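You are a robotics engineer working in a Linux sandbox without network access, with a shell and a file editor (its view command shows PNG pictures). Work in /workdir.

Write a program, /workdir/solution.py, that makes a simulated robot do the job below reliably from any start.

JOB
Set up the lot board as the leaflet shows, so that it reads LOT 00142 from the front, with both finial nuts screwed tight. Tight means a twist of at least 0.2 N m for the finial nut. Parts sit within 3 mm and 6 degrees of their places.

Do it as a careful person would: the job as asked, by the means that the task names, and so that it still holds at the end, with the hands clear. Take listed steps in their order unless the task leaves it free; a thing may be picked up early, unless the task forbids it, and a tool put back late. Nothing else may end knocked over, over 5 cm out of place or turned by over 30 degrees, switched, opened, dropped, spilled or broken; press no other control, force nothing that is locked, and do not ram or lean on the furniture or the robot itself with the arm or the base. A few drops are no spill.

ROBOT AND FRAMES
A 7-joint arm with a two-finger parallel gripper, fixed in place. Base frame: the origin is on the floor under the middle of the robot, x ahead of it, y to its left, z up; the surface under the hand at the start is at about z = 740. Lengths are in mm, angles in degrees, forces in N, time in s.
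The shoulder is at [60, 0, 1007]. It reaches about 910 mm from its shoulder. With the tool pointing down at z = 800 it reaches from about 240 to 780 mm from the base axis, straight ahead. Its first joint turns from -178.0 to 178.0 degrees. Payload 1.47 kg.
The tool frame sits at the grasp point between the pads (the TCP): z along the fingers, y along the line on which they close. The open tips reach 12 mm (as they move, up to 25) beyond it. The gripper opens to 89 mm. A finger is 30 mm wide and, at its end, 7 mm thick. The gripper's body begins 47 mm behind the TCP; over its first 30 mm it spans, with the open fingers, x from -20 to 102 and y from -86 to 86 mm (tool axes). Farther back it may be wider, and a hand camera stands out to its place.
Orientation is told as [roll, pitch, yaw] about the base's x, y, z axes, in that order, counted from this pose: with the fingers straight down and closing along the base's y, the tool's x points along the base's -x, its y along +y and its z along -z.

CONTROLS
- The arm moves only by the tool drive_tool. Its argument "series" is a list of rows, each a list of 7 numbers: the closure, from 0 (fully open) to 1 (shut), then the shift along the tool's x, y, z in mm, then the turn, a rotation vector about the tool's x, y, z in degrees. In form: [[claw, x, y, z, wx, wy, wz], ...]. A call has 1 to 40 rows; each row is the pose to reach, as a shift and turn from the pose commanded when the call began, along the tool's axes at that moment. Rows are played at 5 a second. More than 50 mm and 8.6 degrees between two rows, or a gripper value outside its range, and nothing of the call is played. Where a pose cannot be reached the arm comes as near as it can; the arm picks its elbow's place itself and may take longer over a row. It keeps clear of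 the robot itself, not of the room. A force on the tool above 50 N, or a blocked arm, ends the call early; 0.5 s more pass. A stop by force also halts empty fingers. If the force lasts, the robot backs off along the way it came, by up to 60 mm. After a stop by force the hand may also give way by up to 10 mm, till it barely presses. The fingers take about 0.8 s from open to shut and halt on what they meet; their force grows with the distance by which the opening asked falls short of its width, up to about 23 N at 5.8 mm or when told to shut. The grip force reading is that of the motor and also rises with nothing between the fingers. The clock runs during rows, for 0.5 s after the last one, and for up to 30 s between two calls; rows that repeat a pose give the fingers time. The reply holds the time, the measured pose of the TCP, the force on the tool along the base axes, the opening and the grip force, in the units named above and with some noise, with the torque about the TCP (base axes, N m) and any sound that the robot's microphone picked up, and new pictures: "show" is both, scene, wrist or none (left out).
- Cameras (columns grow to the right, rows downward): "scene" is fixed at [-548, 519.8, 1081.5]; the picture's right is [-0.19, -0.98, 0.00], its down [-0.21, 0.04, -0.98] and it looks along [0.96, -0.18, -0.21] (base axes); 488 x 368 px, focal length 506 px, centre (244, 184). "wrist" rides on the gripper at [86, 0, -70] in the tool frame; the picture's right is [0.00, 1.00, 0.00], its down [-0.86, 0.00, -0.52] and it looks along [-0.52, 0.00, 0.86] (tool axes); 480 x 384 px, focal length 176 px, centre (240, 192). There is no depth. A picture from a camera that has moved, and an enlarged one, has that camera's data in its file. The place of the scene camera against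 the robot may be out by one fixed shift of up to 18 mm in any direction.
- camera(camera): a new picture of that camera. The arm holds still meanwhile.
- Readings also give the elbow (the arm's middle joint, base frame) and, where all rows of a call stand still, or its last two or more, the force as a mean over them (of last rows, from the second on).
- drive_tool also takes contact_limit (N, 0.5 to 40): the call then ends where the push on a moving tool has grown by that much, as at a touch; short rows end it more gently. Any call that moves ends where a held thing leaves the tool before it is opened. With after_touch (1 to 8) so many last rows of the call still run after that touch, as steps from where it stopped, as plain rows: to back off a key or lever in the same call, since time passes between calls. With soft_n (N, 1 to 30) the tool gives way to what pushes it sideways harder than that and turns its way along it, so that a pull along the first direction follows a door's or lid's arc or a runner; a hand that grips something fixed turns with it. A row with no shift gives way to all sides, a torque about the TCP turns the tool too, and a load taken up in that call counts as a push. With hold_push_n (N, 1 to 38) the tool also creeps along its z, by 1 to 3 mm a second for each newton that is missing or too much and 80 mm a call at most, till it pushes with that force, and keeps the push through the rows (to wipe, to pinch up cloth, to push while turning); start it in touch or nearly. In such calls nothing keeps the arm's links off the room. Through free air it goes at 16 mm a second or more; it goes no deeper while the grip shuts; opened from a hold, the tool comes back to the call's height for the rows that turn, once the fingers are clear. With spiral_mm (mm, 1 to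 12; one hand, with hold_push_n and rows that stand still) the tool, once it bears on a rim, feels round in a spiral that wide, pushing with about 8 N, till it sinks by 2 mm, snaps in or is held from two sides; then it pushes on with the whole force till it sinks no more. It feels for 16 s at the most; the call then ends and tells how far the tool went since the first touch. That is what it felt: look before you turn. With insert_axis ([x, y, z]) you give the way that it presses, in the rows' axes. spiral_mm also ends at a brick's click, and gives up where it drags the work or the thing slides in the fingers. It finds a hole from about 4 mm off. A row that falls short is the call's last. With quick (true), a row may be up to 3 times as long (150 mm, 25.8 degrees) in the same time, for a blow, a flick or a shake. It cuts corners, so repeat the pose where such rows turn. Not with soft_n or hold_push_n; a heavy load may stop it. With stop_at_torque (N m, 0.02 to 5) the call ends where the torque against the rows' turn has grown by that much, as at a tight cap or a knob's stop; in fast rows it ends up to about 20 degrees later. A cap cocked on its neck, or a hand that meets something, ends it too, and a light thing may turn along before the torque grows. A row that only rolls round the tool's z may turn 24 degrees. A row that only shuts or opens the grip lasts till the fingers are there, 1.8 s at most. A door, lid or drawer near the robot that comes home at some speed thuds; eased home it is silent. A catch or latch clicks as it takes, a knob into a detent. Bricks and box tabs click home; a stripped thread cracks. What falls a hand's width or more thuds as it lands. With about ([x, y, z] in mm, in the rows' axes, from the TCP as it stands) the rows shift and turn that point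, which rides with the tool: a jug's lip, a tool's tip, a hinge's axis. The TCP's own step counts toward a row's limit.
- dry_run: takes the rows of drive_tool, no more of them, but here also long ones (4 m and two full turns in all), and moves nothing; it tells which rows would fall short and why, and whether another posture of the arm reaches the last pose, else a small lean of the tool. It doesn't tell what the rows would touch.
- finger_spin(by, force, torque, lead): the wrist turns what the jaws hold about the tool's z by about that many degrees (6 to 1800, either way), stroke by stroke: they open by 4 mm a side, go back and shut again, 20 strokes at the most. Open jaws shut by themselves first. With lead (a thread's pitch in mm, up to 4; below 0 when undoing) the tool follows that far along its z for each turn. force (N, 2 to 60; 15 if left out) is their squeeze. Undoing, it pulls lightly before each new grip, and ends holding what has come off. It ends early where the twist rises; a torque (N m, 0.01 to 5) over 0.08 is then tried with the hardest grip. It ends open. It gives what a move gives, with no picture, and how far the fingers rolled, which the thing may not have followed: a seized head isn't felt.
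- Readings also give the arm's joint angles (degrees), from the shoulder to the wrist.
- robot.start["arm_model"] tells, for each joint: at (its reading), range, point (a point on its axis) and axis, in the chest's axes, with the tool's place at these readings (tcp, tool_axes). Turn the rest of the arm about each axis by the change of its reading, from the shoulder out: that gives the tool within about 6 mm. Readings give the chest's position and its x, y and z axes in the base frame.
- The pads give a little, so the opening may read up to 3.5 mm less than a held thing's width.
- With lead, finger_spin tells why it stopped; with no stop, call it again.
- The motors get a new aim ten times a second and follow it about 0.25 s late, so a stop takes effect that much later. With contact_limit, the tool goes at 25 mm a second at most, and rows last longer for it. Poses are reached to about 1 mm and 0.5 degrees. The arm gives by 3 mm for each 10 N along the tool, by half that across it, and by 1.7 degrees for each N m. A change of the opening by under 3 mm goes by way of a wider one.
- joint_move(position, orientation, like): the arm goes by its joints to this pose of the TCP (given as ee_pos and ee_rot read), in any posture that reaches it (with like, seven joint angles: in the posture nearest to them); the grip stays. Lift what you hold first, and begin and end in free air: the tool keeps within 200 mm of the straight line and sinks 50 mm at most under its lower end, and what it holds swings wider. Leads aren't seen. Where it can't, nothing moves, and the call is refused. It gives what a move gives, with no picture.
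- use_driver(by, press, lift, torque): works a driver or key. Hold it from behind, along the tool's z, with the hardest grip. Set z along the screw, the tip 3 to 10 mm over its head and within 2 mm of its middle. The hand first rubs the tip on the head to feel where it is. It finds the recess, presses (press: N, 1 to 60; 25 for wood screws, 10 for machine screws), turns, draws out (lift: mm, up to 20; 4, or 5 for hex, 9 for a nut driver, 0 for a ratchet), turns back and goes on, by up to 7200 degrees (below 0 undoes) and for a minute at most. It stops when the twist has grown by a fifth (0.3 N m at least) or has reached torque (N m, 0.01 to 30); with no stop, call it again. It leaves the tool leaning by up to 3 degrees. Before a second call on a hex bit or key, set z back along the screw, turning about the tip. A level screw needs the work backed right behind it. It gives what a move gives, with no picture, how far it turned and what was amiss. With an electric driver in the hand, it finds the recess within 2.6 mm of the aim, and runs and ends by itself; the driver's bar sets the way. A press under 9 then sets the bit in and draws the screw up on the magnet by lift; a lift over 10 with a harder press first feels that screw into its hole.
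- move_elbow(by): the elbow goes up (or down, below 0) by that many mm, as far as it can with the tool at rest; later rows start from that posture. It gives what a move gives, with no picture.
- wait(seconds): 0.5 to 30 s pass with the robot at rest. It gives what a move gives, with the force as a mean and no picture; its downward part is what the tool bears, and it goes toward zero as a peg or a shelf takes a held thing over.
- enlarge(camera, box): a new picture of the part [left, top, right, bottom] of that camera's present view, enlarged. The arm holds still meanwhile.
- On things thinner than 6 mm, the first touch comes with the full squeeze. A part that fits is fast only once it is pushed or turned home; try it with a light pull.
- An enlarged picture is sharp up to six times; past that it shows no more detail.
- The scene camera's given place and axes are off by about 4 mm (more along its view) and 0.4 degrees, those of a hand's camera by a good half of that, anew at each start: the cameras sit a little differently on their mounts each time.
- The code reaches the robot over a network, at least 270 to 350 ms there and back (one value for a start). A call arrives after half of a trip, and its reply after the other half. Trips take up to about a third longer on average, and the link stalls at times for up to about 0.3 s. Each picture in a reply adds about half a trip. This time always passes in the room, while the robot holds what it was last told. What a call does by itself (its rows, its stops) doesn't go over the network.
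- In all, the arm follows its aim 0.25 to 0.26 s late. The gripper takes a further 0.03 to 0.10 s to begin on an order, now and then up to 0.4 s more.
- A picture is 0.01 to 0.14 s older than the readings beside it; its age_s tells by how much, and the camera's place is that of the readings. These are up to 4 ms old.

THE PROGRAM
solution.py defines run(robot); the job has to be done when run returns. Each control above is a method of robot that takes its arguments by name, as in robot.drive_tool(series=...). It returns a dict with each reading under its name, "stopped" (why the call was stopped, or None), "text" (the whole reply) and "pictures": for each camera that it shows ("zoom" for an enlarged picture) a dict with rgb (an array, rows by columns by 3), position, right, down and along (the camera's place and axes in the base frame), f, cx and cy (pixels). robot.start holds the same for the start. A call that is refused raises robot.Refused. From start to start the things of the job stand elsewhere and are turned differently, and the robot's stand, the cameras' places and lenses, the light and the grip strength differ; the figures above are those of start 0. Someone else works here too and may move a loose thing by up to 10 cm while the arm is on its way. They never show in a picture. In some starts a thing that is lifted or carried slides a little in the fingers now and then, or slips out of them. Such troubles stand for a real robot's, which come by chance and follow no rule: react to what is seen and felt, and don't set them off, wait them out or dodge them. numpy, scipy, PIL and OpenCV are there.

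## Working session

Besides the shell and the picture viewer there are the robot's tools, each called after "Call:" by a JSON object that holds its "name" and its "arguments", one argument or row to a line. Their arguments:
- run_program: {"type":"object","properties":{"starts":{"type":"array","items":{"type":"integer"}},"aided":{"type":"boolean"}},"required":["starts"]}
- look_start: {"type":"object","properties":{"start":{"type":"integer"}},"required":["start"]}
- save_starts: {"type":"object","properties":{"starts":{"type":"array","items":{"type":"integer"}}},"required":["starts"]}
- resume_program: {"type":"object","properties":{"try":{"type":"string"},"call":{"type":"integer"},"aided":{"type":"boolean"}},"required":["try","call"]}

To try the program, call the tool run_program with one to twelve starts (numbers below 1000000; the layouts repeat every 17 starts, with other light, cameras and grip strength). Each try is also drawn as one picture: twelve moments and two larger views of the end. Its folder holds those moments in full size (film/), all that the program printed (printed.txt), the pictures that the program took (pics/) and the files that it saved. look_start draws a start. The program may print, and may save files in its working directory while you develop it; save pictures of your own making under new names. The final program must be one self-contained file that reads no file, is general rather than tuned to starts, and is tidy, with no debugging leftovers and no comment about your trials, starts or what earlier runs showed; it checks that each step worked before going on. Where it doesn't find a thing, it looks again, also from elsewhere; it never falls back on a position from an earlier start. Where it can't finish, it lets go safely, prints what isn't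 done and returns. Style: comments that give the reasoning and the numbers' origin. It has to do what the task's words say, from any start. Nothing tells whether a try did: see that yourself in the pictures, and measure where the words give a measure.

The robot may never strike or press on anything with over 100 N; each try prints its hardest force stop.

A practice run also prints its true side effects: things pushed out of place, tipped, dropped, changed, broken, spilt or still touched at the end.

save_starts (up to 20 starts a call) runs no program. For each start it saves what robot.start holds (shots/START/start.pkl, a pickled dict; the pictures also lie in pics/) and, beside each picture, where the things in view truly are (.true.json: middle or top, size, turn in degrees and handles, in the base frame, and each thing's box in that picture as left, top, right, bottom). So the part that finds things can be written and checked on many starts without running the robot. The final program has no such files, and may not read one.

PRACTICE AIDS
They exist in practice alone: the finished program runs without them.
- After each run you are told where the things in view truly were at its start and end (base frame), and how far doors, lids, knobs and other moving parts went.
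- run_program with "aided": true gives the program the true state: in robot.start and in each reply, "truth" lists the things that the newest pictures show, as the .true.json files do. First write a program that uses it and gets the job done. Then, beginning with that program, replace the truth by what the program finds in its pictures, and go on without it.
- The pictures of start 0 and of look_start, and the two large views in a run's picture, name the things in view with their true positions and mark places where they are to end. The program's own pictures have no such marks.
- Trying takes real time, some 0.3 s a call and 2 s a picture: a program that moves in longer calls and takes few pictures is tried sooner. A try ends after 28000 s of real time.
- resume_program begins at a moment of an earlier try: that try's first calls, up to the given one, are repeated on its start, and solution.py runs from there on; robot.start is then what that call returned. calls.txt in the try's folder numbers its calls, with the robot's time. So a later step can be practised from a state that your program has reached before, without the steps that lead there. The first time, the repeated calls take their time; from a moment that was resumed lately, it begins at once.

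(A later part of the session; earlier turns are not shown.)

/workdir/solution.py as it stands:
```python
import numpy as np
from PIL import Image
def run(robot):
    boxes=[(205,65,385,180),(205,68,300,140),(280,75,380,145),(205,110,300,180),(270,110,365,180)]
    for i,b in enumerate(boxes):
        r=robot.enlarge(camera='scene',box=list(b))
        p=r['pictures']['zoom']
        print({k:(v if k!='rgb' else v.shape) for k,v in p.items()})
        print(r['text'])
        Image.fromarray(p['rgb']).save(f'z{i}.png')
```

View /workdir/tmp/a.png

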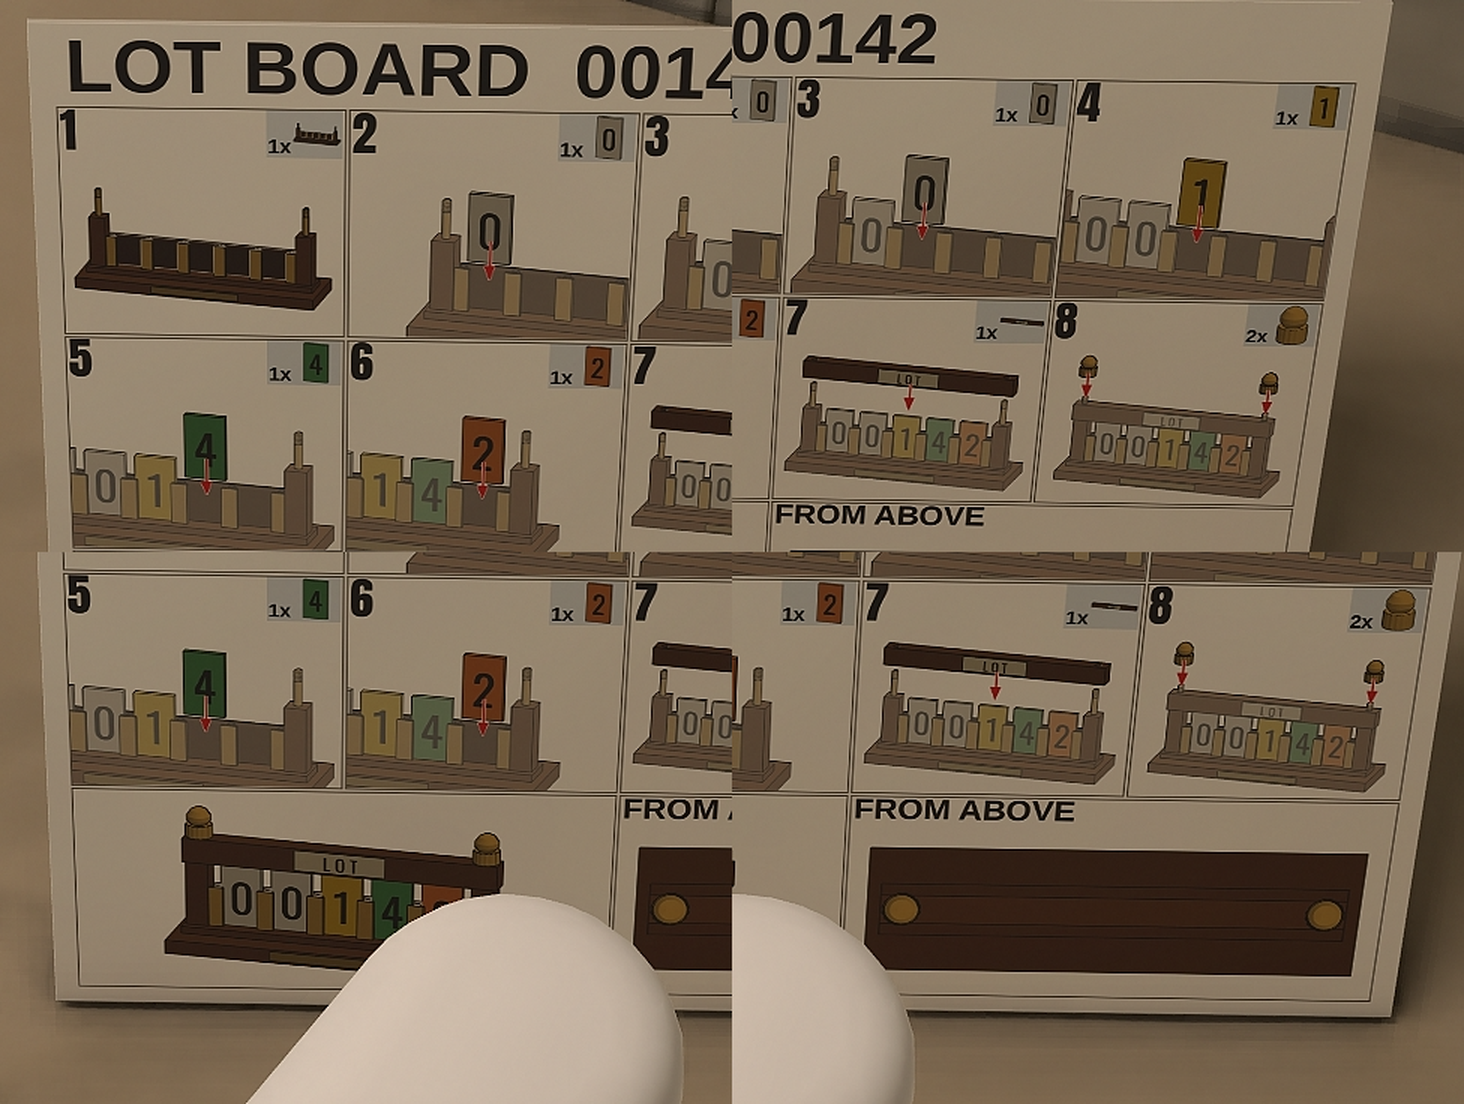

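View /workdir/runs/003_start4/pics/000_scene.png

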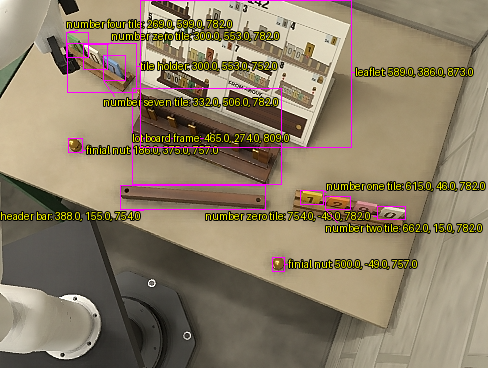

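```bash
cd /workdir; mkdir -p dev; cat > dev/x_base.py <<'EOF'
import numpy as np, pickle, cv2
from scipy.spatial.transform import Rotation as Rot
DOWN=np.diag([-1.,1.,-1.])
SH=np.array([60.,0.])
def Rz(a): return Rot.from_euler('z',a,degrees=True).as_matrix()
def Ry(a): return Rot.from_euler('y',a,degrees=True).as_matrix()
def Rx(a): return Rot.from_euler('x',a,degrees=True).as_matrix()
def wrap(a): return (a+180)%360-180
def azim(p): return np.degrees(np.arctan2(p[1]-SH[1],p[0]-SH[0]))
def toolR(yaw,tilt=0): return Rz(yaw)@DOWN@Ry(tilt)
class Arm:
    def __init__(s,robot):
        s.r=robot; s.claw=0.; s.last=robot.start; s.n=0; s.pics=[]
        s.truth={}
        s.take(robot.start)
    def take(s,r):
        if 'ee_pos' in r:
            s.last=r; s.p=np.array(r['ee_pos'],float); s.R=Rot.from_euler('xyz',r['ee_rot'],degrees=True).as_matrix()@DOWN
        return r
    def yaw(s): return np.degrees(np.arctan2(-s.R[0,1],s.R[1,1]))
    def rows(s,poses,claw):
        return [[claw,*(s.R.T@(p-s.p)),*Rot.from_matrix(s.R.T@R).as_rotvec(degrees=True)] for p,R in poses]
    def drive(s,rows,**k):
        return s.take(s.r.drive_tool(series=[[float(v) for v in r] for r in rows],**k))
    def line(s,p,R=None,step=40,claw=None,hold=0,**k):
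        if claw is not None: s.claw=claw
        R=s.R if R is None else R
        p=np.array(p,float)
        rv=Rot.from_matrix(s.R.T@R).as_rotvec()
        n=int(max(1,np.ceil(np.linalg.norm(p-s.p)/step),np.ceil(np.degrees(np.linalg.norm(rv))/8)))
        poses=[(s.p+(p-s.p)*t,s.R@Rot.from_rotvec(rv*t).as_matrix()) for t in np.arange(1,n+1)/n]
        poses+=[poses[-1]]*hold
        return s.drive(s.rows(poses,s.claw),**k)
    def swing(s,p,yaw,tilt=0):
        p=np.array(p,float)
        a0,a1=azim(s.p),azim(p); r0,r1=np.linalg.norm(s.p[:2]-SH),np.linalg.norm(p[:2]-SH)
        w0=wrap(a0-s.yaw()-180); w1=wrap(a1-yaw-180)
        t0=np.degrees(np.arcsin(s.R[2,0]))
        y0=a0-w0-180;y1=a1-w1-180
        n=int(max(1,np.ceil(np.linalg.norm([r1-r0,max(r0,r1)*np.radians(a1-a0),p[2]-s.p[2]])/40),np.ceil(np.hypot(y1-y0,tilt-t0)/8)))
        poses=[]
        for t in np.arange(1,n+1)/n:
            a=np.radians(a0+(a1-a0)*t); r=r0+(r1-r0)*t
            poses.append((np.array([SH[0]+r*np.cos(a),SH[1]+r*np.sin(a),s.p[2]+(p[2]-s.p[2])*t]),toolR(y0+(y1-y0)*t,t0+(tilt-t0)*t)))
        for i in range(0,n,20):
            r=s.drive(s.rows(poses[i:i+20],s.claw))
        return r
    def shot(s,tag,box=None):
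        r=s.r.camera(camera='wrist') if box is None else s.r.enlarge(camera='wrist',box=[int(b) for b in box])
        p=dict(r['pictures']['wrist' if box is None else 'zoom']); p['tag']=tag; p['tp']=s.p.copy(); p['tR']=s.R.copy(); p['truth']=r.get('truth')
        s.pics.append(p); return p
    def save(s): pickle.dump(s.pics,open('pics.pkl','wb'))
def proj(c,P):
    d=np.asarray(P,float)-c['position']; z=d@c['along']
    return np.stack([c['cx']+c['f']*(d@c['right'])/z,c['cy']+c['f']*(d@c['down'])/z],-1)
EOF
cat dev/x_base.py > solution.py; cat >> solution.py <<'EOF'
def run(robot):
    A=Arm(robot)
    T=robot.start['truth']
    print(type(T), T if not isinstance(T,dict) else list(T))
    A.line([A.p[0],A.p[1],1120])
    p=np.array([330,250,1120.]); az=azim(p)
    r=A.take(robot.joint_move(position=list(p),orientation=[0,0,wrap(az-90)],like=[az,0,0,100,0,80,-90]))
    print(r['text'])
    A.shot('high')
    F=np.array([465,274,740.]); fy=-46
    RF=Rz(fy)
    def view(tag,target,yaw,tilt,dist,zs=(2,),sub=()):
        # camera looks at target along a ray 10 deg above its axis
        R=toolR(yaw,tilt)
        ray=R@np.array([-np.sin(np.radians(20)),0,np.cos(np.radians(20))])
        cam=np.array(target)-ray*dist
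        p=cam-R@np.array([86,0,-70.])
        r=A.swing(p,yaw,tilt); print(tag,p.round(),r['ee_pos'],r['ee_rot'],r['joint angles'],r['stopped'])
        c=A.shot(tag)
        for tg,z in sub:
            u,v=proj(c,tg); w,h=240/z,192/z
            u=np.clip(u,w,480-w);v=np.clip(v,h,384-h)
            A.shot(tag+'z',[u-w,v-h,u+w,v+h])
    L=lambda x,y,z:F+RF@np.array([x,y,z])
    # from above, camera at either end
    for yaw in (fy,fy+180):
        view('top',L(0,0,60),yaw,20,300,sub=[(L(0,0,60),1.7),(L(-120,0,60),4),(L(0,0,60),4),(L(120,0,60),4)])
    A.swing([330,250,1120],fy+180)
    view('front',L(0,0,60),fy+90+8,-25,330,sub=[(L(0,0,60),2.2),(L(-120,0,70),4),(L(0,0,60),5),(L(120,0,70),4)])
    A.save()
EOF
```

```text
(no output)
```

Call:
{"name": "run_program", "arguments": {
  "starts": [4],
  "aided": true
}}

```text
start 4: the program ran to its end; ended at 23 s after 23 calls; force stops 0; side effects: none; picture: runs/004_start4/film.png
truly, at the start (base frame, mm): lot board frame middle [465.0, 274.0, 809.0], turned -46.0 degrees; number zero tile middle [300.0, 553.0, 782.0], turned -56.0 degrees; number zero tile middle [754.0, -49.0, 782.0], turned -34.0 degrees; number one tile middle [615.0, 46.0, 782.0], turned -34.0 degrees; number four tile middle [269.0, 599.0, 782.0], turned -56.0 degrees; number two tile middle [662.0, 15.0, 782.0], turned -34.0 degrees; header bar middle [388.0, 155.0, 754.0], turned 153.0 degrees; finial nut middle [186.0, 375.0, 757.0], turned 150.0 degrees; finial nut middle [500.0, -49.0, 757.0], turned 170.0 degrees; number seven tile middle [332.0, 506.0, 782.0], turned -56.0 degrees; tile holder middle [300.0, 553.0, 752.0], turned -56.0 degrees; leaflet middle [589.0, 386.0, 873.0], turned -46.0 degrees
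truly, at the end (base frame, mm): lot board frame middle [465.0, 274.0, 809.0], turned -46.0 degrees; number zero tile middle [300.0, 553.0, 782.0], turned -56.0 degrees; number zero tile middle [754.0, -49.0, 782.0], turned -34.0 degrees; number one tile middle [615.0, 46.0, 782.0], turned -34.0 degrees; number four tile middle [269.0, 599.0, 782.0], turned -56.0 degrees; number two tile middle [662.0, 15.0, 782.0], turned -34.0 degrees; header bar middle [388.0, 155.0, 754.0], turned 153.0 degrees; finial nut middle [186.0, 375.0, 757.0], turned 150.0 degrees; finial nut middle [500.0, -49.0, 757.0], turned 170.0 degrees; leaflet middle [589.0, 386.0, 873.0], turned -46.0 degrees; number seven tile middle [332.0, 506.0, 782.0], turned -56.0 degrees; tile holder middle [685.0, -1.0, 752.0], turned -34.0 degrees; number nine tile middle [708.0, -17.0, 782.0], turned -34.0 degrees
<class 'list'> [{'name': 'lot board frame', 'centre': [465.0, 274.0, 809.0], 'size': [330.0, 96.0, 139.0], 'yaw': -46.0, 'tilt': 0, 'foot_top_z': [740.0, 879.0]}, {'name': 'number zero tile', 'centre': [300.0, 553.0, 782.0], 'size': [40.0, 6.0, 72.0], 'yaw': -56.0, 'tilt': 0, 'foot_top_z': [746.0, 818.0]}, {'name': 'number zero tile', 'centre': [754.0, -49.0, 782.0], 'size': [40.0, 6.0, 72.0], 'yaw': -34.0, 'tilt': 0, 'foot_top_z': [746.0, 818.0]}, {'name': 'number one tile', 'centre': [615.0, 46.0, 782.0], 'size': [40.0, 6.0, 72.0], 'yaw': -34.0, 'tilt': 0, 'foot_top_z': [746.0, 818.0]}, {'name': 'number four tile', 'centre': [269.0, 599.0, 782.0], 'size': [40.0, 6.0, 72.0], 'yaw': -56.0, 'tilt': 0, 'foot_top_z': [746.0, 818.0]}, {'name': 'number two tile', 'centre': [662.0, 15.0, 782.0], 'size': [40.0, 6.0, 72.0], 'yaw': -34.0, 'tilt': 0, 'foot_top_z': [746.0, 818.0]}, {'name': 'header bar',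 'centre': [388.0, 155.0, 754.0], 'size': [312.0, 22.0, 28.0], 'yaw': 153.0, 'tilt': 0, 'foot_top_z': [740.0, 768.0]}, {'name': 'finial nut', 'centre': [186.0, 375.0, 757.0], 'size': [26.0, 26.0, 34.0], 'yaw': 150.0, 'tilt': 0, 'foot_top_z': [740.0, 774.0]}, {'name': 'finial nut', 'centre': [500.0, -49.0, 757.0], 'size': [26.0, 26.0, 34.0], 'yaw': 170.0, 'tilt': 0, 'foot_top_z': [740.0, 774.0]}, {'name': 'number seven tile', 'centre': [332.0, 506.0, 782.0], 'size': [40.0, 6.0, 72.0], 'yaw': -56.0, 'tilt': 0, 'foot_top_z': [746.0, 818.0]}, {'name': 'tile holder', 'centre': [300.0, 553.0, 752.0], 'size': [176.0, 50.0, 24.0], 'yaw': -56.0, 'tilt': 0, 'foot_top_z': [740.0, 764.0]}, {'name': 'leaflet', 'centre': [589.0, 386.0, 873.0], 'size': [420.0, 193.0, 265.0], 'yaw': -46.0, 'tilt': 0, 'foot_top_z': [740.0, 1005.0]}]
time_s: 2.8
ee_pos: [330.1, 249.7, 1120.1]
ee_rot: [-0.2, 0.0, -47.3]
wrist_force: [-0.6, -1.0, -0.3]
ft_torque: [0.03, 0.02, 0.01]
gripper_width: 88.8
finger_force: 0.0
joint angles: [42.6, -20.2, 0.2, 112.0, 0.0, 88.4, -90.0]
elbow: [23.0, -35.5, 1302.1]
chest position: [-0.1, 0.1, 1007.1]
chest axes: [[1.0, -0.0001, 0.0], [0.0001, 1.0, 0.0], [0.0, 0.0, 1.0]]
top [ 505.  233. 1005.] [507.4, 234.6, 1006.0] [0.2, 20.0, -45.8] [32.1, 11.9, -14.4, 96.4, 21.2, 81.7, -121.2] None
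top [ 425.  315. 1005.] [424.5, 315.6, 1003.8] [0.1, 20.1, 133.9] [29.1, 2.3, 21.2, 109.8, -21.9, 71.8, 104.0] None
front [ 388.  175. 1006.] [387.6, 177.7, 1003.8] [0.3, -25.0, 51.4] [13.4, -37.3, 8.6, 150.7, 24.7, 46.9, 135.8] None
```

```bash
cd /workdir; cat > dev/mont.py <<'EOF'
import sys,pickle,numpy as np
from PIL import Image,ImageDraw
def mont(ims,cols=3,scale=1.0,out='/workdir/tmp/a.png',labels=None):
    w=max(i.shape[1] for i in ims);h=max(i.shape[0] for i in ims)
    w,h=int(w*scale),int(h*scale)
    W=Image.new('RGB',(w*cols,h*((len(ims)+cols-1)//cols)))
    for j,i in enumerate(ims):
        im=Image.fromarray(np.ascontiguousarray(i)); 
        if scale!=1: im=im.resize((int(im.width*scale),int(im.height*scale)),Image.LANCZOS)
        if labels: ImageDraw.Draw(im).text((3,3),str(labels[j]),fill=(255,0,255))
        W.paste(im,((j%cols)*w,(j//cols)*h))
    W.save(out)
if __name__=='__main__':
    P=pickle.load(open(sys.argv[1],'rb'))
    idx=eval(sys.argv[2]) if len(sys.argv)>2 else range(len(P))
    mont([P[i]['rgb'] for i in idx],int(sys.argv[3]) if len(sys.argv)>3 else 3,float(sys.argv[4]) if len(sys.argv)>4 else 1,labels=[f"{i} {P[i].get('tag')}" for i in idx])
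EOF
python3 dev/mont.py runs/004_start4/pics.pkl "[0,2,3,4,5,7,12,13,14]"
```

```text
(no output)
```

View /workdir/tmp/a.png

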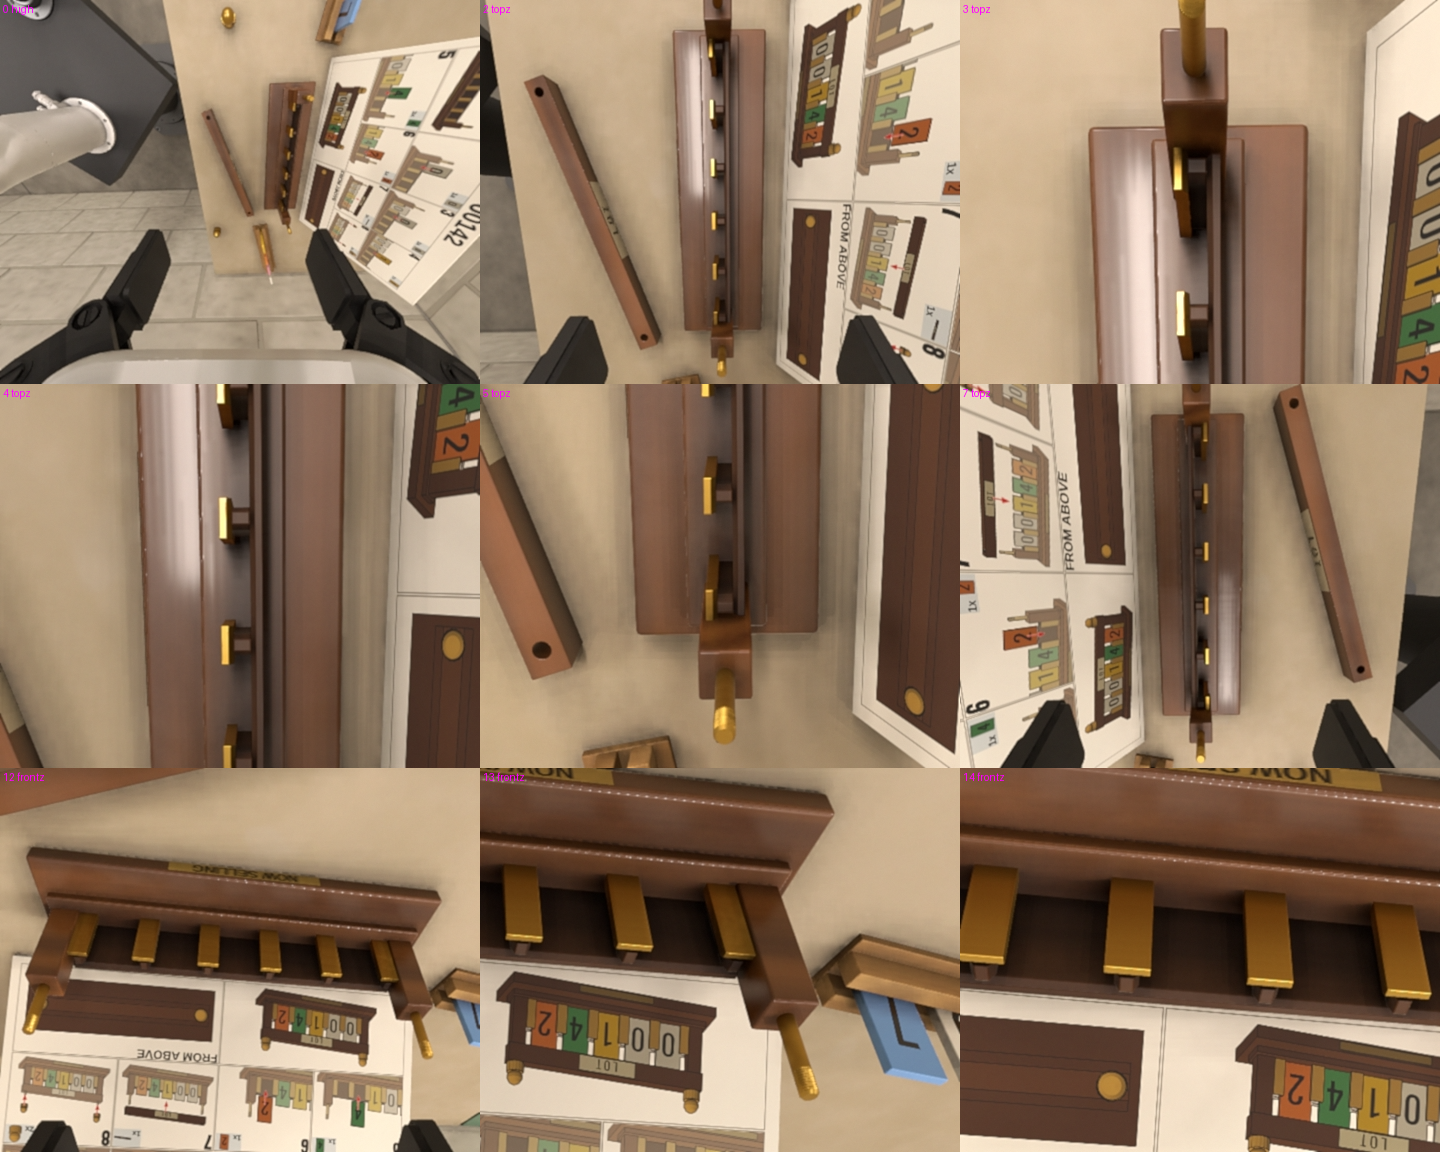

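```bash
cd /workdir; cat dev/x_base.py > solution.py; cat >> solution.py <<'EOF'
def run(robot):
    A=Arm(robot)
    A.line([A.p[0],A.p[1],1120])
    p=np.array([330,250,1120.]); az=azim(p)
    r=A.take(robot.joint_move(position=list(p),orientation=[0,0,wrap(az-90)],like=[az,0,0,100,0,80,-90]))
    def view(tag,target,yaw,tilt,dist,sub=(),zsafe=1040):
        R=toolR(yaw,tilt)
        ray=R@np.array([-np.sin(np.radians(20)),0,np.cos(np.radians(20))])
        cam=np.array(target)-ray*dist
        p=cam-R@np.array([86,0,-70.])
        if A.p[2]<zsafe: A.line([A.p[0],A.p[1],zsafe])
        r=A.swing([p[0],p[1],max(p[2],zsafe)],yaw,tilt)
        r=A.line(p,R,hold=3,step=25); print(tag,p.round(1),r['ee_pos'],r['ee_rot'],r['joint angles'],r['stopped'])
        c=A.shot(tag)
        for tg,z in sub:
            u,v=proj(c,tg); w,h=240/z,192/z
            u=np.clip(u,w,480-w);v=np.clip(v,h,384-h)
            A.shot(tag+'z',[u-w,v-h,u+w,v+h])
    def fr(x,y,yaw): return lambda a,b,c:np.array([x,y,740.])+Rz(yaw)@np.array([a,b,c])
    fy=-93;L=fr(427,-126,fy)
    for yaw in (fy,fy+180):
        for x in (-120,0,120):
            view('F',L(x,0,70),yaw,15,230,sub=[(L(x,0,80),2.5),(L(x*.85,0,72),6)],zsafe=930 if x>-120 else 1040)
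    view('Ff',L(-100,0,60),fy+90+15,-25,260,sub=[(L(-100,0,60),2.2),(L(-145,0,110),5)])
    view('Ff',L(100,0,60),fy+90-20,-25,260,sub=[(L(100,0,60),2.2),(L(145,0,110),5)])
    view('Fb',L(0,0,60),fy-90,0,280,sub=[(L(0,0,60),1.8),(L(145,0,70),4)])
    hy=-98;H=fr(264,-286,hy)
    view('H',H(0,0,14),hy-90,-20,280,sub=[(H(0,0,14),1.8),(H(145,0,20),6),(H(0,0,20),4)])
    view('H',H(100,0,14),hy,15,220,sub=[(H(145,0,20),6)])
    N=fr(357,-402,0)
    view('N',N(0,0,17),-140,20,180,sub=[(N(0,0,17),6)])
    view('N',N(0,0,17),-140,-35,220,sub=[(N(0,0,17),6)])
    ty=-114;T=fr(514,-474,ty)
    view('T',T(0,0,40),ty,15,230,sub=[(T(0,0,40),2),(T(-84,0,70),5),(T(84,0,40),5)])
    view('T',T(0,0,40),ty+180,15,230,sub=[(T(0,0,40),2),(T(-84,0,40),5),(T(84,0,70),5)])
    view('T',T(0,0,40),ty-90,0,250,sub=[(T(0,0,40),2),(T(84,0,40),4)])
    view('T',T(0,0,40),ty+90-10,-25,250,sub=[(T(0,0,40),2),(T(84,0,40),4)])
    A.save()
EOF
```

```text
(no output)
```

Call:
{"name": "run_program", "arguments": {
  "starts": [6]
}}

```text
start 6: the program crashed; ended at 138 s after 99 calls; force stops 0; side effects: none; picture: runs/005_start6/film.png
truly, at the start (base frame, mm): lot board frame middle [427.0, -126.0, 809.0], turned -93.0 degrees; number zero tile middle [459.0, 162.0, 782.0], turned -72.0 degrees; number zero tile middle [479.0, -551.0, 782.0], turned -114.0 degrees; number one tile middle [548.0, -397.0, 782.0], turned -114.0 degrees; number four tile middle [442.0, 216.0, 782.0], turned -72.0 degrees; number two tile middle [525.0, -448.0, 782.0], turned -114.0 degrees; header bar middle [264.0, -286.0, 754.0], turned -98.0 degrees; finial nut middle [321.0, 51.0, 757.0], turned 93.0 degrees; finial nut middle [357.0, -402.0, 757.0], turned 60.0 degrees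; leaflet middle [703.0, -167.0, 873.0], turned -90.0 degrees; number nine tile middle [502.0, -500.0, 782.0], turned -114.0 degrees; tile holder middle [514.0, -474.0, 752.0], turned -114.0 degrees; number seven tile middle [476.0, 109.0, 782.0], turned -72.0 degrees
truly, at the end (base frame, mm): lot board frame middle [427.0, -126.0, 809.0], turned -93.0 degrees; number zero tile middle [459.0, 162.0, 782.0], turned -72.0 degrees; number zero tile middle [479.0, -551.0, 782.0], turned -114.0 degrees; number one tile middle [548.0, -397.0, 782.0], turned -114.0 degrees; number four tile middle [442.0, 216.0, 782.0], turned -72.0 degrees; number two tile middle [525.0, -448.0, 782.0], turned -114.0 degrees; header bar middle [264.0, -286.0, 754.0], turned -98.0 degrees; finial nut middle [321.0, 51.0, 757.0], turned 93.0 degrees; finial nut middle [357.0, -402.0, 757.0], turned 60.0 degrees; number nine tile middle [502.0, -500.0, 782.0], turned -114.0 degrees; tile holder middle [514.0, -474.0, 752.0], turned -114.0 degrees; leaflet middle [703.0, -167.0, 873.0], turned -90.0 degrees

F [429.4 -81.2 949.3] [430.0, -80.5, 948.3] [0.3, 15.3, 87.1] [-15.9, -16.8, 11.0, 138.2, -14.2, 58.8, 95.0] None
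F [ 423.1 -201.   949.3] [422.6, -201.0, 949.0] [-0.2, 15.1, 86.9] [-23.1, -13.0, 0.5, 135.8, -17.6, 53.2, 80.5] None
Ff [357.6 -42.  956.8] [357.4, -42.5, 957.3] [-0.1, -24.8, 12.2] [-24.7, -55.4, 10.4, 167.2, 27.5, 48.6, 135.8] None
Ff [ 351.5 -196.   956.8] [351.8, -196.6, 956.1] [0.0, -25.0, -23.2] [-45.4, -41.0, 9.9, 161.8, 20.8, 35.9, 152.2] None
Fb [ 436.8 -126.5  993.1] [437.1, -126.1, 993.5] [-0.1, 0.1, 176.9] [-7.0, -15.1, -10.5, 127.9, -2.8, 66.9, -13.0] None
H [ 338.5 -296.5  932.1] [338.9, -297.3, 932.2] [0.2, -20.0, 171.8] [-17.9, 3.7, -23.3, 117.5, -9.8, 76.1, -29.5] None
H [ 243.7 -430.4  883.3] [242.2, -428.6, 883.2] [-0.1, 15.1, -98.0] [-30.0, 20.0, -44.5, 110.4, 21.0, 70.8, -166.1] None
N [ 313.4 -438.6  841.8] [313.8, -439.6, 840.7] [0.0, 19.9, -139.8] [-28.7, 27.4, -43.5, 110.6, 42.1, 64.1, -134.4] None
N [ 410.3 -357.3  875.2] [411.3, -355.1, 874.4] [-0.3, -34.8, -139.9] [2.9, 24.5, -39.0, 111.4, -21.0, 60.8, -62.7] None
T [ 495.7 -515.   919.3] [496.6, -513.6, 919.7] [0.2, 14.9, -113.5] [-50.1, 64.7, -19.7, 25.3, 30.3, 99.5, -123.7] None
T [ 532.3 -433.   919.3] [532.6, -433.7, 919.7] [0.0, 15.0, 66.2] [0.7, 47.7, -58.2, 80.1, 27.5, 66.1, 58.7] None
T [ 513.5 -473.8  944.9] [514.0, -473.8, 945.0] [0.0, -0.2, 155.8] [-24.6, 45.8, -38.7, 62.1, 26.9, 80.4, -34.5] None
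Traceback (most recent call last):
  File "solution.py", line 92, in run
    view('T',T(0,0,40),ty+90-10,-25,250,sub=[(T(0,0,40),2),(T(84,0,40),4)])
    ~~~~^^^^^^^^^^^^^^^^^^^^^^^^^^^^^^^^^^^^^^^^^^^^^^^^^^^^^^^^^^^^^^^^^^^
  File "solution.py", line 67, in view
    r=A.swing([p[0],p[1],max(p[2],zsafe)],yaw,tilt)
  File "solution.py", line 46, in swing
    r=s.drive(s.rows(poses[i:i+20],s.claw))
  File "solution.py", line 24, in drive
    return s.take(s.r.drive_tool(series=[[float(v) for v in r] for r in rows],**k))
                  ~~~~~~~~~~~~~~^^^^^^^^^^^^^^^^^^^^^^^^^^^^^^^^^^^^^^^^^^^^^^^^^^
Refused: row 1 steps farther than a row can; nothing moved
```

```bash
cd /workdir; cat > dev/util.py <<'EOF'
import glob,json,os,pickle,numpy as np
from PIL import Image
from mont import mont
def load(run,skip_scene=True):
    out=[]
    d=glob.glob(f'/workdir/runs/{run}*')[0]
    for f in sorted(glob.glob(d+'/pics/*.png'),key=lambda f:int(os.path.basename(f).split('_')[0])):
        if skip_scene and 'scene' in f: continue
        c=json.load(open(f[:-4]+'.json'))
        for k in ('position','right','down','along'): c[k]=np.array(c[k],float)
        c['rgb']=np.array(Image.open(f).convert('RGB')); c['tag']=os.path.basename(f)[:-4]
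        out.append(c)
    return out
EOF
cd dev; python3 -c "
from util import *
P=load('005')
print([(i,p['tag'],round(p['f'])) for i,p in enumerate(P)])
idx=[6,24,30,33,36,38,41,43,44]
mont([P[i]['rgb'] for i in idx],labels=idx)
"
```

```text
[(0, '000_wrist', 176), (1, '006_wrist', 176), (2, '008_zoom', 438), (3, '009_zoom', 1055), (4, '012_wrist', 176), (5, '013_zoom', 438), (6, '015_zoom', 1055), (7, '018_wrist', 176), (8, '019_zoom', 439), (9, '020_zoom', 1055), (10, '027_wrist', 176), (11, '028_zoom', 438), (12, '029_zoom', 1055), (13, '033_wrist', 176), (14, '034_zoom', 438), (15, '035_zoom', 1055), (16, '039_wrist', 176), (17, '040_zoom', 438), (18, '041_zoom', 1055), (19, '046_wrist', 176), (20, '047_zoom', 385), (21, '048_zoom', 877), (22, '053_wrist', 176), (23, '054_zoom', 386), (24, '055_zoom', 879), (25, '062_wrist', 176), (26, '063_zoom', 315), (27, '064_zoom', 703), (28, '070_wrist', 176), (29, '071_zoom', 317), (30, '072_zoom', 1055), (31, '073_zoom', 703), (32, '078_wrist', 176), (33, '079_zoom', 1055), (34, '085_wrist', 176), (35, '086_zoom', 1055), (36, '091_wrist', 176), (37, '092_zoom', 1055), (38, '098_wrist', 176), (39, '099_zoom', 352), (40, '100_zoom', 877), (41, '101_zoom', 877), (42, '107_wrist', 176), (43, '108_zoom', 352), (44, '109_zoom', 877), (45, '110_zoom', 877), (46, '115_wrist', 176), (47, '116_zoom', 352), (48, '117_zoom', 703)]
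```

View /workdir/tmp/a.png

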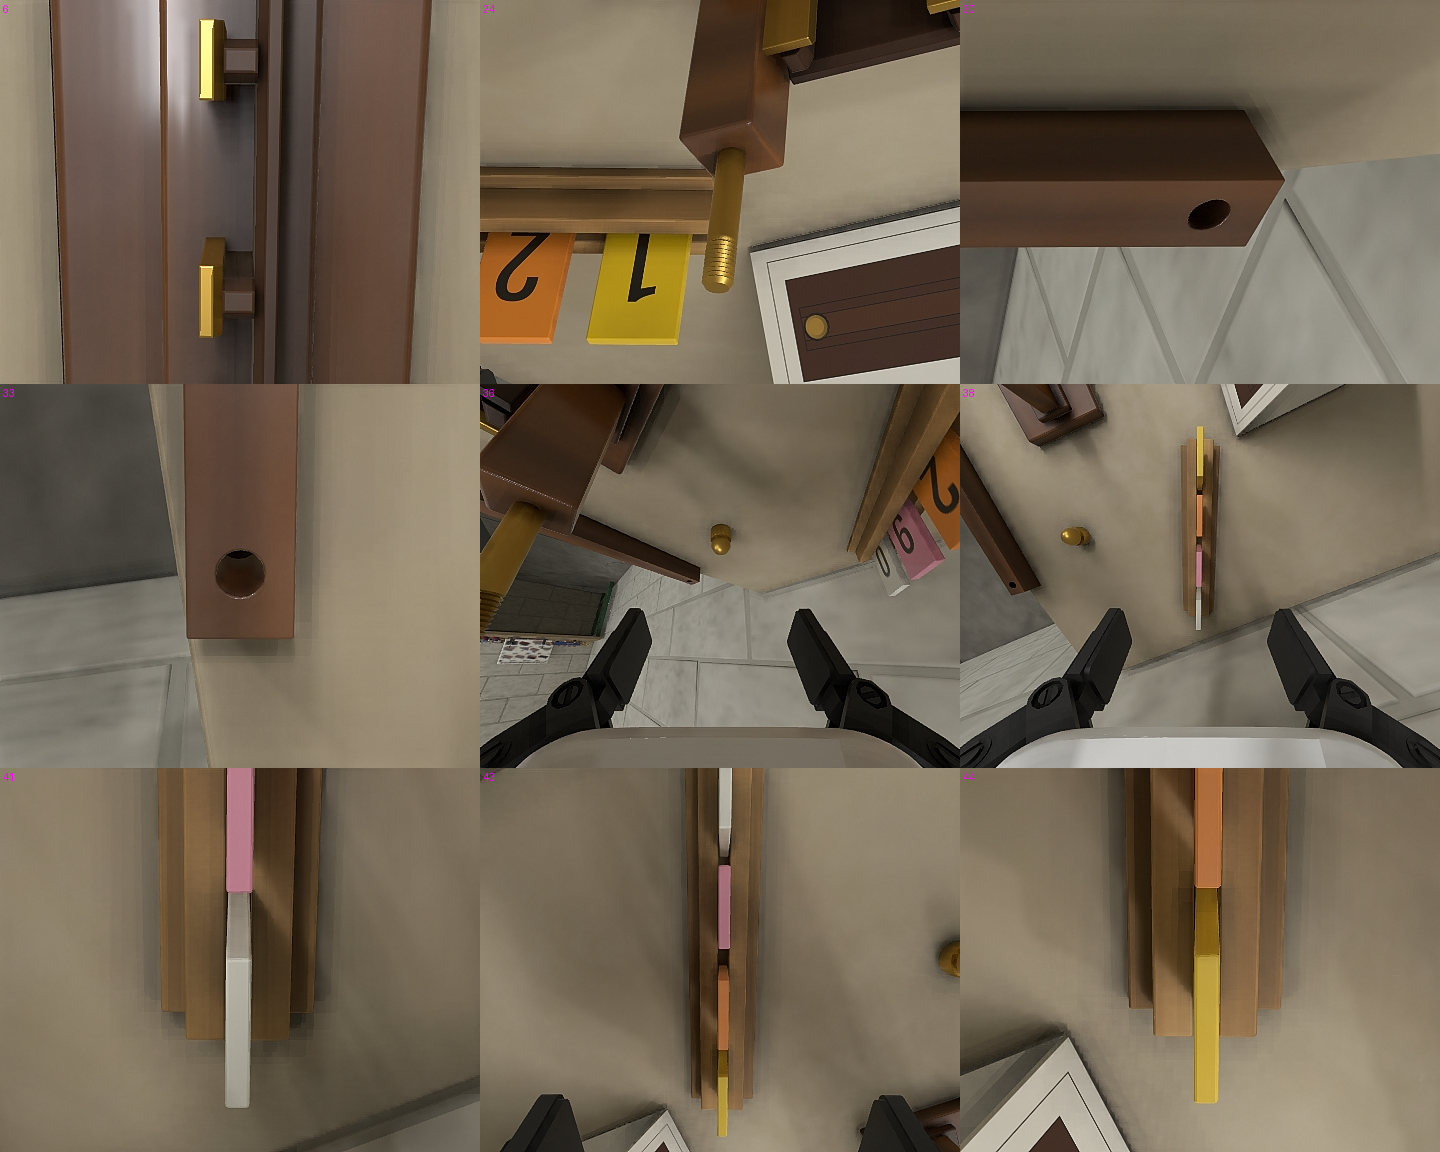

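```bash
cd /workdir/dev; cat >> util.py <<'EOF'
import cv2
from scipy.spatial.transform import Rotation as Rot
def Rz(a): return Rot.from_euler('z',a,degrees=True).as_matrix()
def proj(c,P):
    d=np.asarray(P,float)-c['position']; z=d@c['along']
    return np.stack([c['cx']+c['f']*(d@c['right'])/z,c['cy']+c['f']*(d@c['down'])/z],-1)
def ortho(c,o,ax,ay,xr,yr,s,grid=10):
    xs=np.arange(xr[0],xr[1],1/s); ys=np.arange(yr[1],yr[0],-1/s)
    P=o+xs[None,:,None]*ax+ys[:,None,None]*ay
    uv=proj(c,P).astype(np.float32)-0.5
    im=cv2.remap(c['rgb'],uv[...,0],uv[...,1],cv2.INTER_CUBIC)
    im=(255*(im/255.)**0.7).astype(np.uint8)
    for x in range(int(np.ceil(xr[0]/grid))*grid,int(xr[1]),grid):
        u=int((x-xr[0])*s); im[::6,u]=(0,255,255); cv2.putText(im,str(x),(u+1,10),0,0.35,(0,255,0))
    for y in range(int(np.ceil(yr[0]/grid))*grid,int(yr[1]),grid):
        v=min(int((yr[1]-y)*s),im.shape[0]-1); im[v,::6]=(0,255,255); cv2.putText(im,str(y),(1,v-1),0,0.35,(0,255,0))
    return im
EOF
python3 -c "
from util import *
P=load('005')
R=Rz(-93);o=np.array([427,-126,740.])
a=ortho(P[23],o+R[:,1]*-6,R[:,0],R[:,2],(0,175),(0,150),4)
b=ortho(P[23],o,R[:,0],R[:,2],(0,175),(0,150),4)
c=ortho(P[5],o+[0,0,72],R[:,0],R[:,1],(-90,85),(-50,50),4)
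d=ortho(P[37],np.array([357,-402,740.]),Rz(-140)[:,1],R[:,2],(-20,20),(-10,45),10,5)
mont([a,b,c,d],2)
"
```

```text
(no output)
```

View /workdir/tmp/a.png

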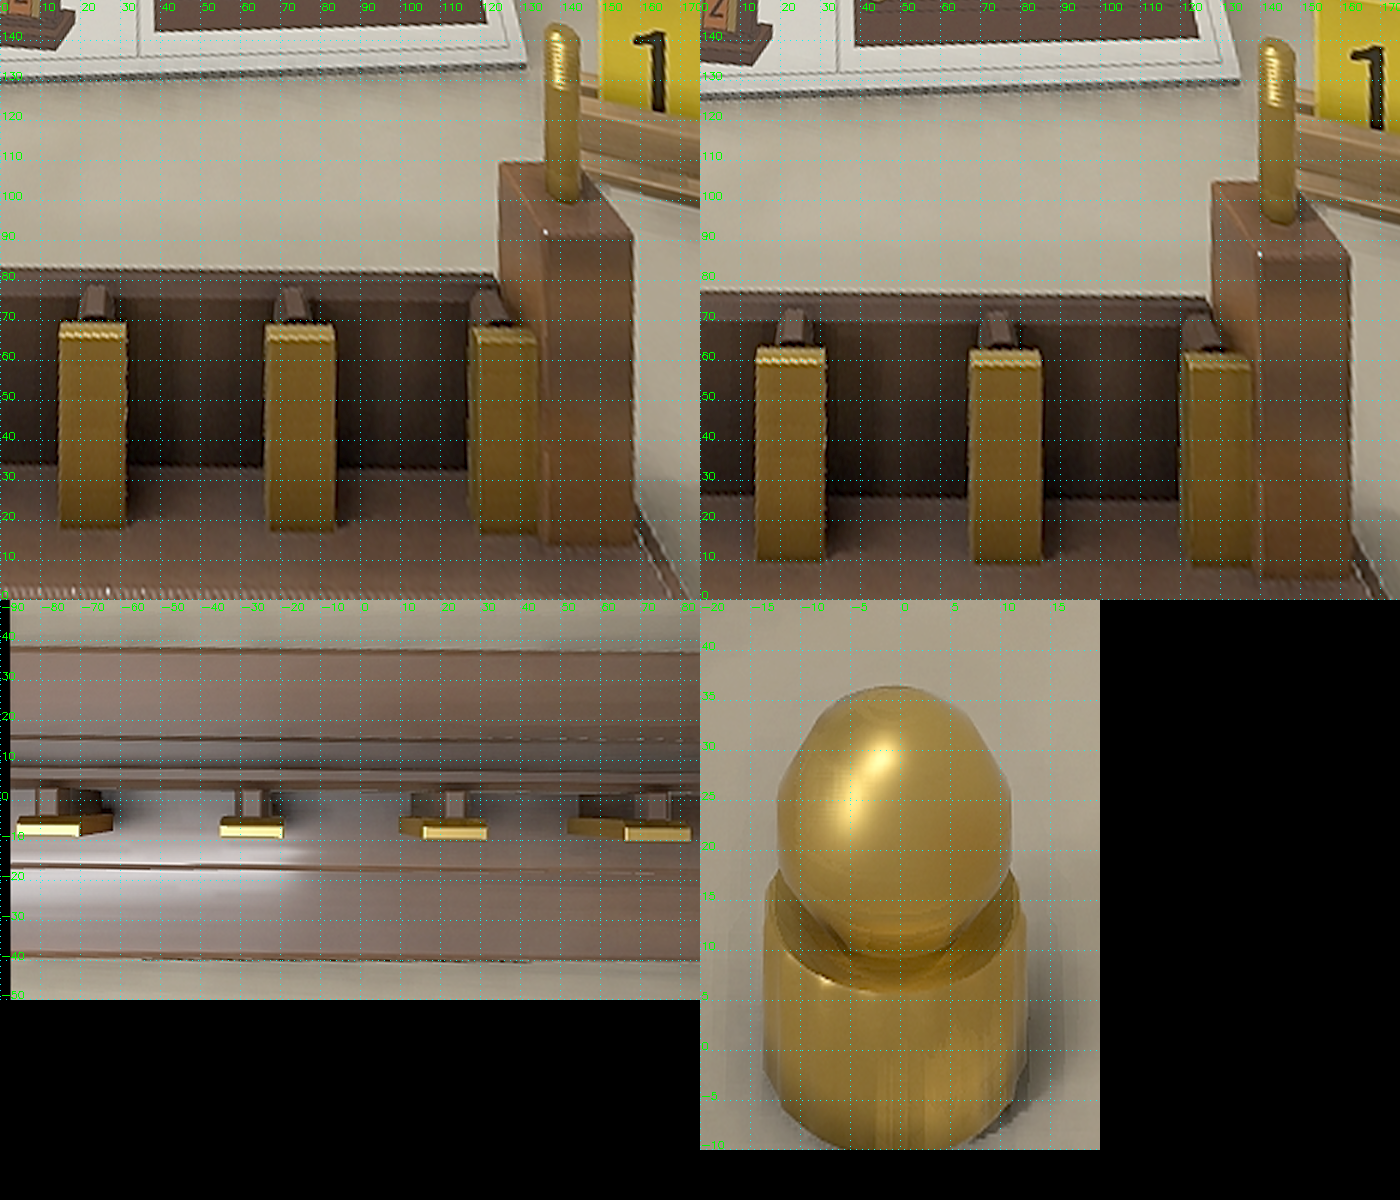

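```bash
cd /workdir/dev; cat > dims.py <<'EOF'
from util import *
from scipy.optimize import least_squares
from scipy.ndimage import map_coordinates
def box(x0,x1,y0,y1,z0,z1): return [x0,y0,z0,x1,y1,z1]
def frame(q):
    B=[box(-q['L'],q['L'],-q['W'],q['W'],0,q['h1']),box(-q['L2'],q['L2'],-q['W2'],q['W2'],q['h1'],q['h2'])]
    for s in(-1,1): B.append(box(s*q['px']-q['pw'],s*q['px']+q['pw'],-q['pd'],q['pd'],q['h2'],q['ph']))
    for i in range(6):
        x=(i-2.5)*q['pitch']
        B.append(box(x-q['sw'],x+q['sw'],q['sy0'],q['sy1'],q['h2'],q['sh']))
    B.append(box(-q['px']+q['pw'],q['px']-q['pw'],q['by0'],q['by1'],q['h2'],q['bh']))
    rods=[(s*q['px'],0,q['r'],q['ph'],137) for s in(-1,1)]
    return np.array(B,float),rods
def edges(B,n):
    P=[];T=[]
    k=0
    for b in B:
        lo,hi=b[:3],b[3:]
        for a in range(3):
            o=[i for i in range(3) if i!=a]
            m=n[k][a]
            t=(np.arange(m)+.5)/m
            for u in(lo,hi):
                for v in(lo,hi):
                    p=np.zeros((m,3));p[:,a]=lo[a]+t*(hi[a]-lo[a]);p[:,o[0]]=u[o[0]];p[:,o[1]]=v[o[1]]
                    P.append(p);T.append(np.tile(np.eye(3)[a],(m,1)))
        k+=1
    return np.vstack(P),np.vstack(T)
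def pts(B,rods,n,eye):
    P,T=edges(B,n)
    for x,y,r,z0,z1 in rods:
        d=np.array([x,y])-eye[:2];d/=np.linalg.norm(d)
        for s in(-1,1):
            z=np.linspace(z0+4,z1-2,10)
            P=np.vstack([P,np.c_[np.full(10,x-s*r*d[1]),np.full(10,y+s*r*d[0]),z]]);T=np.vstack([T,np.tile([0,0,1.],(10,1))])
    return P,T
def visible(P,B,eye):
    d=eye-P; d=d/np.linalg.norm(d,axis=1,keepdims=True); d[np.abs(d)<1e-9]=1e-9
    lo=(B[None,:,:3]+.05-P[:,None])/d[:,None];hi=(B[None,:,3:]-.05-P[:,None])/d[:,None]
    t0=np.minimum(lo,hi).max(2);t1=np.maximum(lo,hi).min(2)
    return ~((t1>t0)&(t1>0)).any(1)
def camfix(c,e):
    M=np.c_[c['right'],c['down'],c['along']]
    M2=M@Rot.from_rotvec(e[3:6],degrees=True).as_matrix()
    return dict(c,position=c['position']+M@e[:3],right=M2[:,0],down=M2[:,1],along=M2[:,2],f=c['f']*(1+e[6]/100))
def search(c,uv,nr,rad):
    if 'g' not in c: c['g']=cv2.GaussianBlur(np.sqrt(c['rgb'].astype(np.float32)+4),(0,0),0.8)
    s=np.arange(-rad-1,rad+1.01,.5); tg=np.c_[-nr[:,1],nr[:,0]]
    prof=0
    for k in(-2,0,2):
        q=(uv[:,None]+nr[:,None]*s[None,:,None]+k*tg[:,None]-.5).astype(np.float32)
        prof=prof+cv2.remap(c['g'],q[...,0],q[...,1],cv2.INTER_LINEAR)/3
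    g=np.linalg.norm(prof[:,2:]-prof[:,:-2],axis=2); s=s[1:-1]
    pk=(g[:,1:-1]>=g[:,:-2])&(g[:,1:-1]>g[:,2:])
    sc=np.where(pk,np.minimum(g[:,1:-1],1.5)*np.exp(-.5*(s[1:-1]/rad*1.3)**2),0)
    j=sc.argmax(1)+1;i=np.arange(len(j))
    off=s[j]+.25*(g[i,j-1]-g[i,j+1])/np.minimum(g[i,j-1]-2*g[i,j]+g[i,j+1],-1e-6)
    return off,np.where(sc.max(1)>0,g[i,j],0)
def fit(cams,model,q,pose,e,free,rads,fixe=False,out=None):
    keys=list(free)
    n=[np.maximum(1,np.round((b[3:]-b[:3])/4)).astype(int) for b in model(q)[0]]
    def unpack(x): 
        qq=dict(q);qq.update(zip(keys,x[11:]));return x[:4],x[4:11],qq
    x=np.r_[pose,e,[q[k] for k in keys]];x0=x.copy()
    for rad in rads:
        po,ee,qq=unpack(x);B,rods=model(qq);R=Rz(po[3]);obs=[]
        for c in cams:
            cc=camfix(c,ee);eye=R.T@(cc['position']-po[:3])
            P,T=pts(B,rods,n,eye);W=P@R.T+po[:3];uv=proj(cc,W);t=proj(cc,W+T@R.T)-uv
            L=np.linalg.norm(t,axis=1);z=(W-cc['position'])@cc['along']
            ok=visible(P,B,eye)&(z>20)&(uv>8).all(1)&(uv<[472,376]).all(1)&(L*z/cc['f']>.25)
            idx=np.where(ok)[0];nr=np.c_[-t[idx,1],t[idx,0]]/L[idx,None]
            if len(idx)==0: continue
            off,g=search(c,uv[idx],nr,max(2,int(rad*cc['f']/220)))
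            k=g>.25
            obs.append((c,idx[k],uv[idx][k]+nr[k]*off[k,None],nr[k],z[idx][k]/cc['f'],eye))
        def res(x):
            po,ee,qq=unpack(x);B,rods=model(qq);R=Rz(po[3]);r=[]
            P0,_=edges(B,n)
            for c,idx,uv,nr,mm,eye in obs:
                P=np.vstack([P0,pts(B[:1],rods,[[1,1,1]],eye)[0][12:]])
                r.append(((proj(camfix(c,ee),P[idx]@R.T+po[:3])-uv)*nr).sum(1)*mm)
            r.append((x[11:]-x0[11:])*.1);r.append((x[4:11]-x0[4:11])*(1e3 if fixe else np.array([.1,.1,.1,1,1,1,1e3])));r.append([(x[2]-x0[2])*1e3])
            return np.concatenate(r)
        s=least_squares(res,x,loss='cauchy',f_scale=max(.2,rad/5),max_nfev=12);x=s.x
        print(rad,len(s.fun),np.median(np.abs(s.fun)).round(3))
    po,ee,qq=unpack(x);print(po.round(2),ee.round(2),{k:round(float(v),2) for k,v in qq.items()})
    ims=[]
    for c,idx,uv,nr,mm,eye in obs:
        im=(255*(c['rgb']/255.)**.7).astype(np.uint8);B,rods=model(qq);P,T=pts(B,rods,n,eye)
        for u,v in proj(camfix(c,ee),P[visible(P,B,eye)]@Rz(po[3]).T+po[:3]):
            if 0<u<479 and 0<v<383: cv2.circle(im,(int(u),int(v)),1,(0,255,255),-1)
        ims.append(im)
    return po,ee,qq,ims
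if __name__=='__main__':
    P=load('005')
    q=dict(L=165,W=48,h1=14,L2=158,W2=20,h2=22,px=145,pw=11,pd=11,ph=98,pitch=52,sw=8.5,sy0=-7.5,sy1=-4,sh=68,by0=4,by1=10,bh=68,r=4)
    cams=[c for c in P[1:28] if c['f']>300]
    po,e,q,ims=fit(cams,frame,q,[427,-126,740,-93],np.zeros(7),[k for k in q if k not in('L','W')],[4,4,3,2,2,1.5,1,1])
    mont([ims[i] for i in(0,1,3,7,12,13,15,16,17)])
EOF
time python3 dims.py
```

```text
4 6563 0.516
4 6573 0.467
3 6534 0.404
2 6430 0.287
2 6401 0.248
1.5 6278 0.224
1 6221 0.21
1 6210 0.21
[ 426.36 -125.77  740.    -93.22] [-0.3   0.42  4.41 -0.06  0.18 -0.18 -0.  ] {'L': 165.0, 'W': 48.0, 'h1': 14.15, 'L2': 155.97, 'W2': 18.47, 'h2': 22.59, 'px': 142.06, 'pw': 10.41, 'pd': 10.7, 'ph': 98.8, 'pitch': 50.04, 'sw': 7.94, 'sy0': -5.8, 'sy1': -3.51, 'sh': 69.38, 'by0': 3.68, 'by1': 8.2, 'bh': 71.45, 'r': 3.83}
real	0m16.098s
user	0m21.878s
sys	0m0.255s
```

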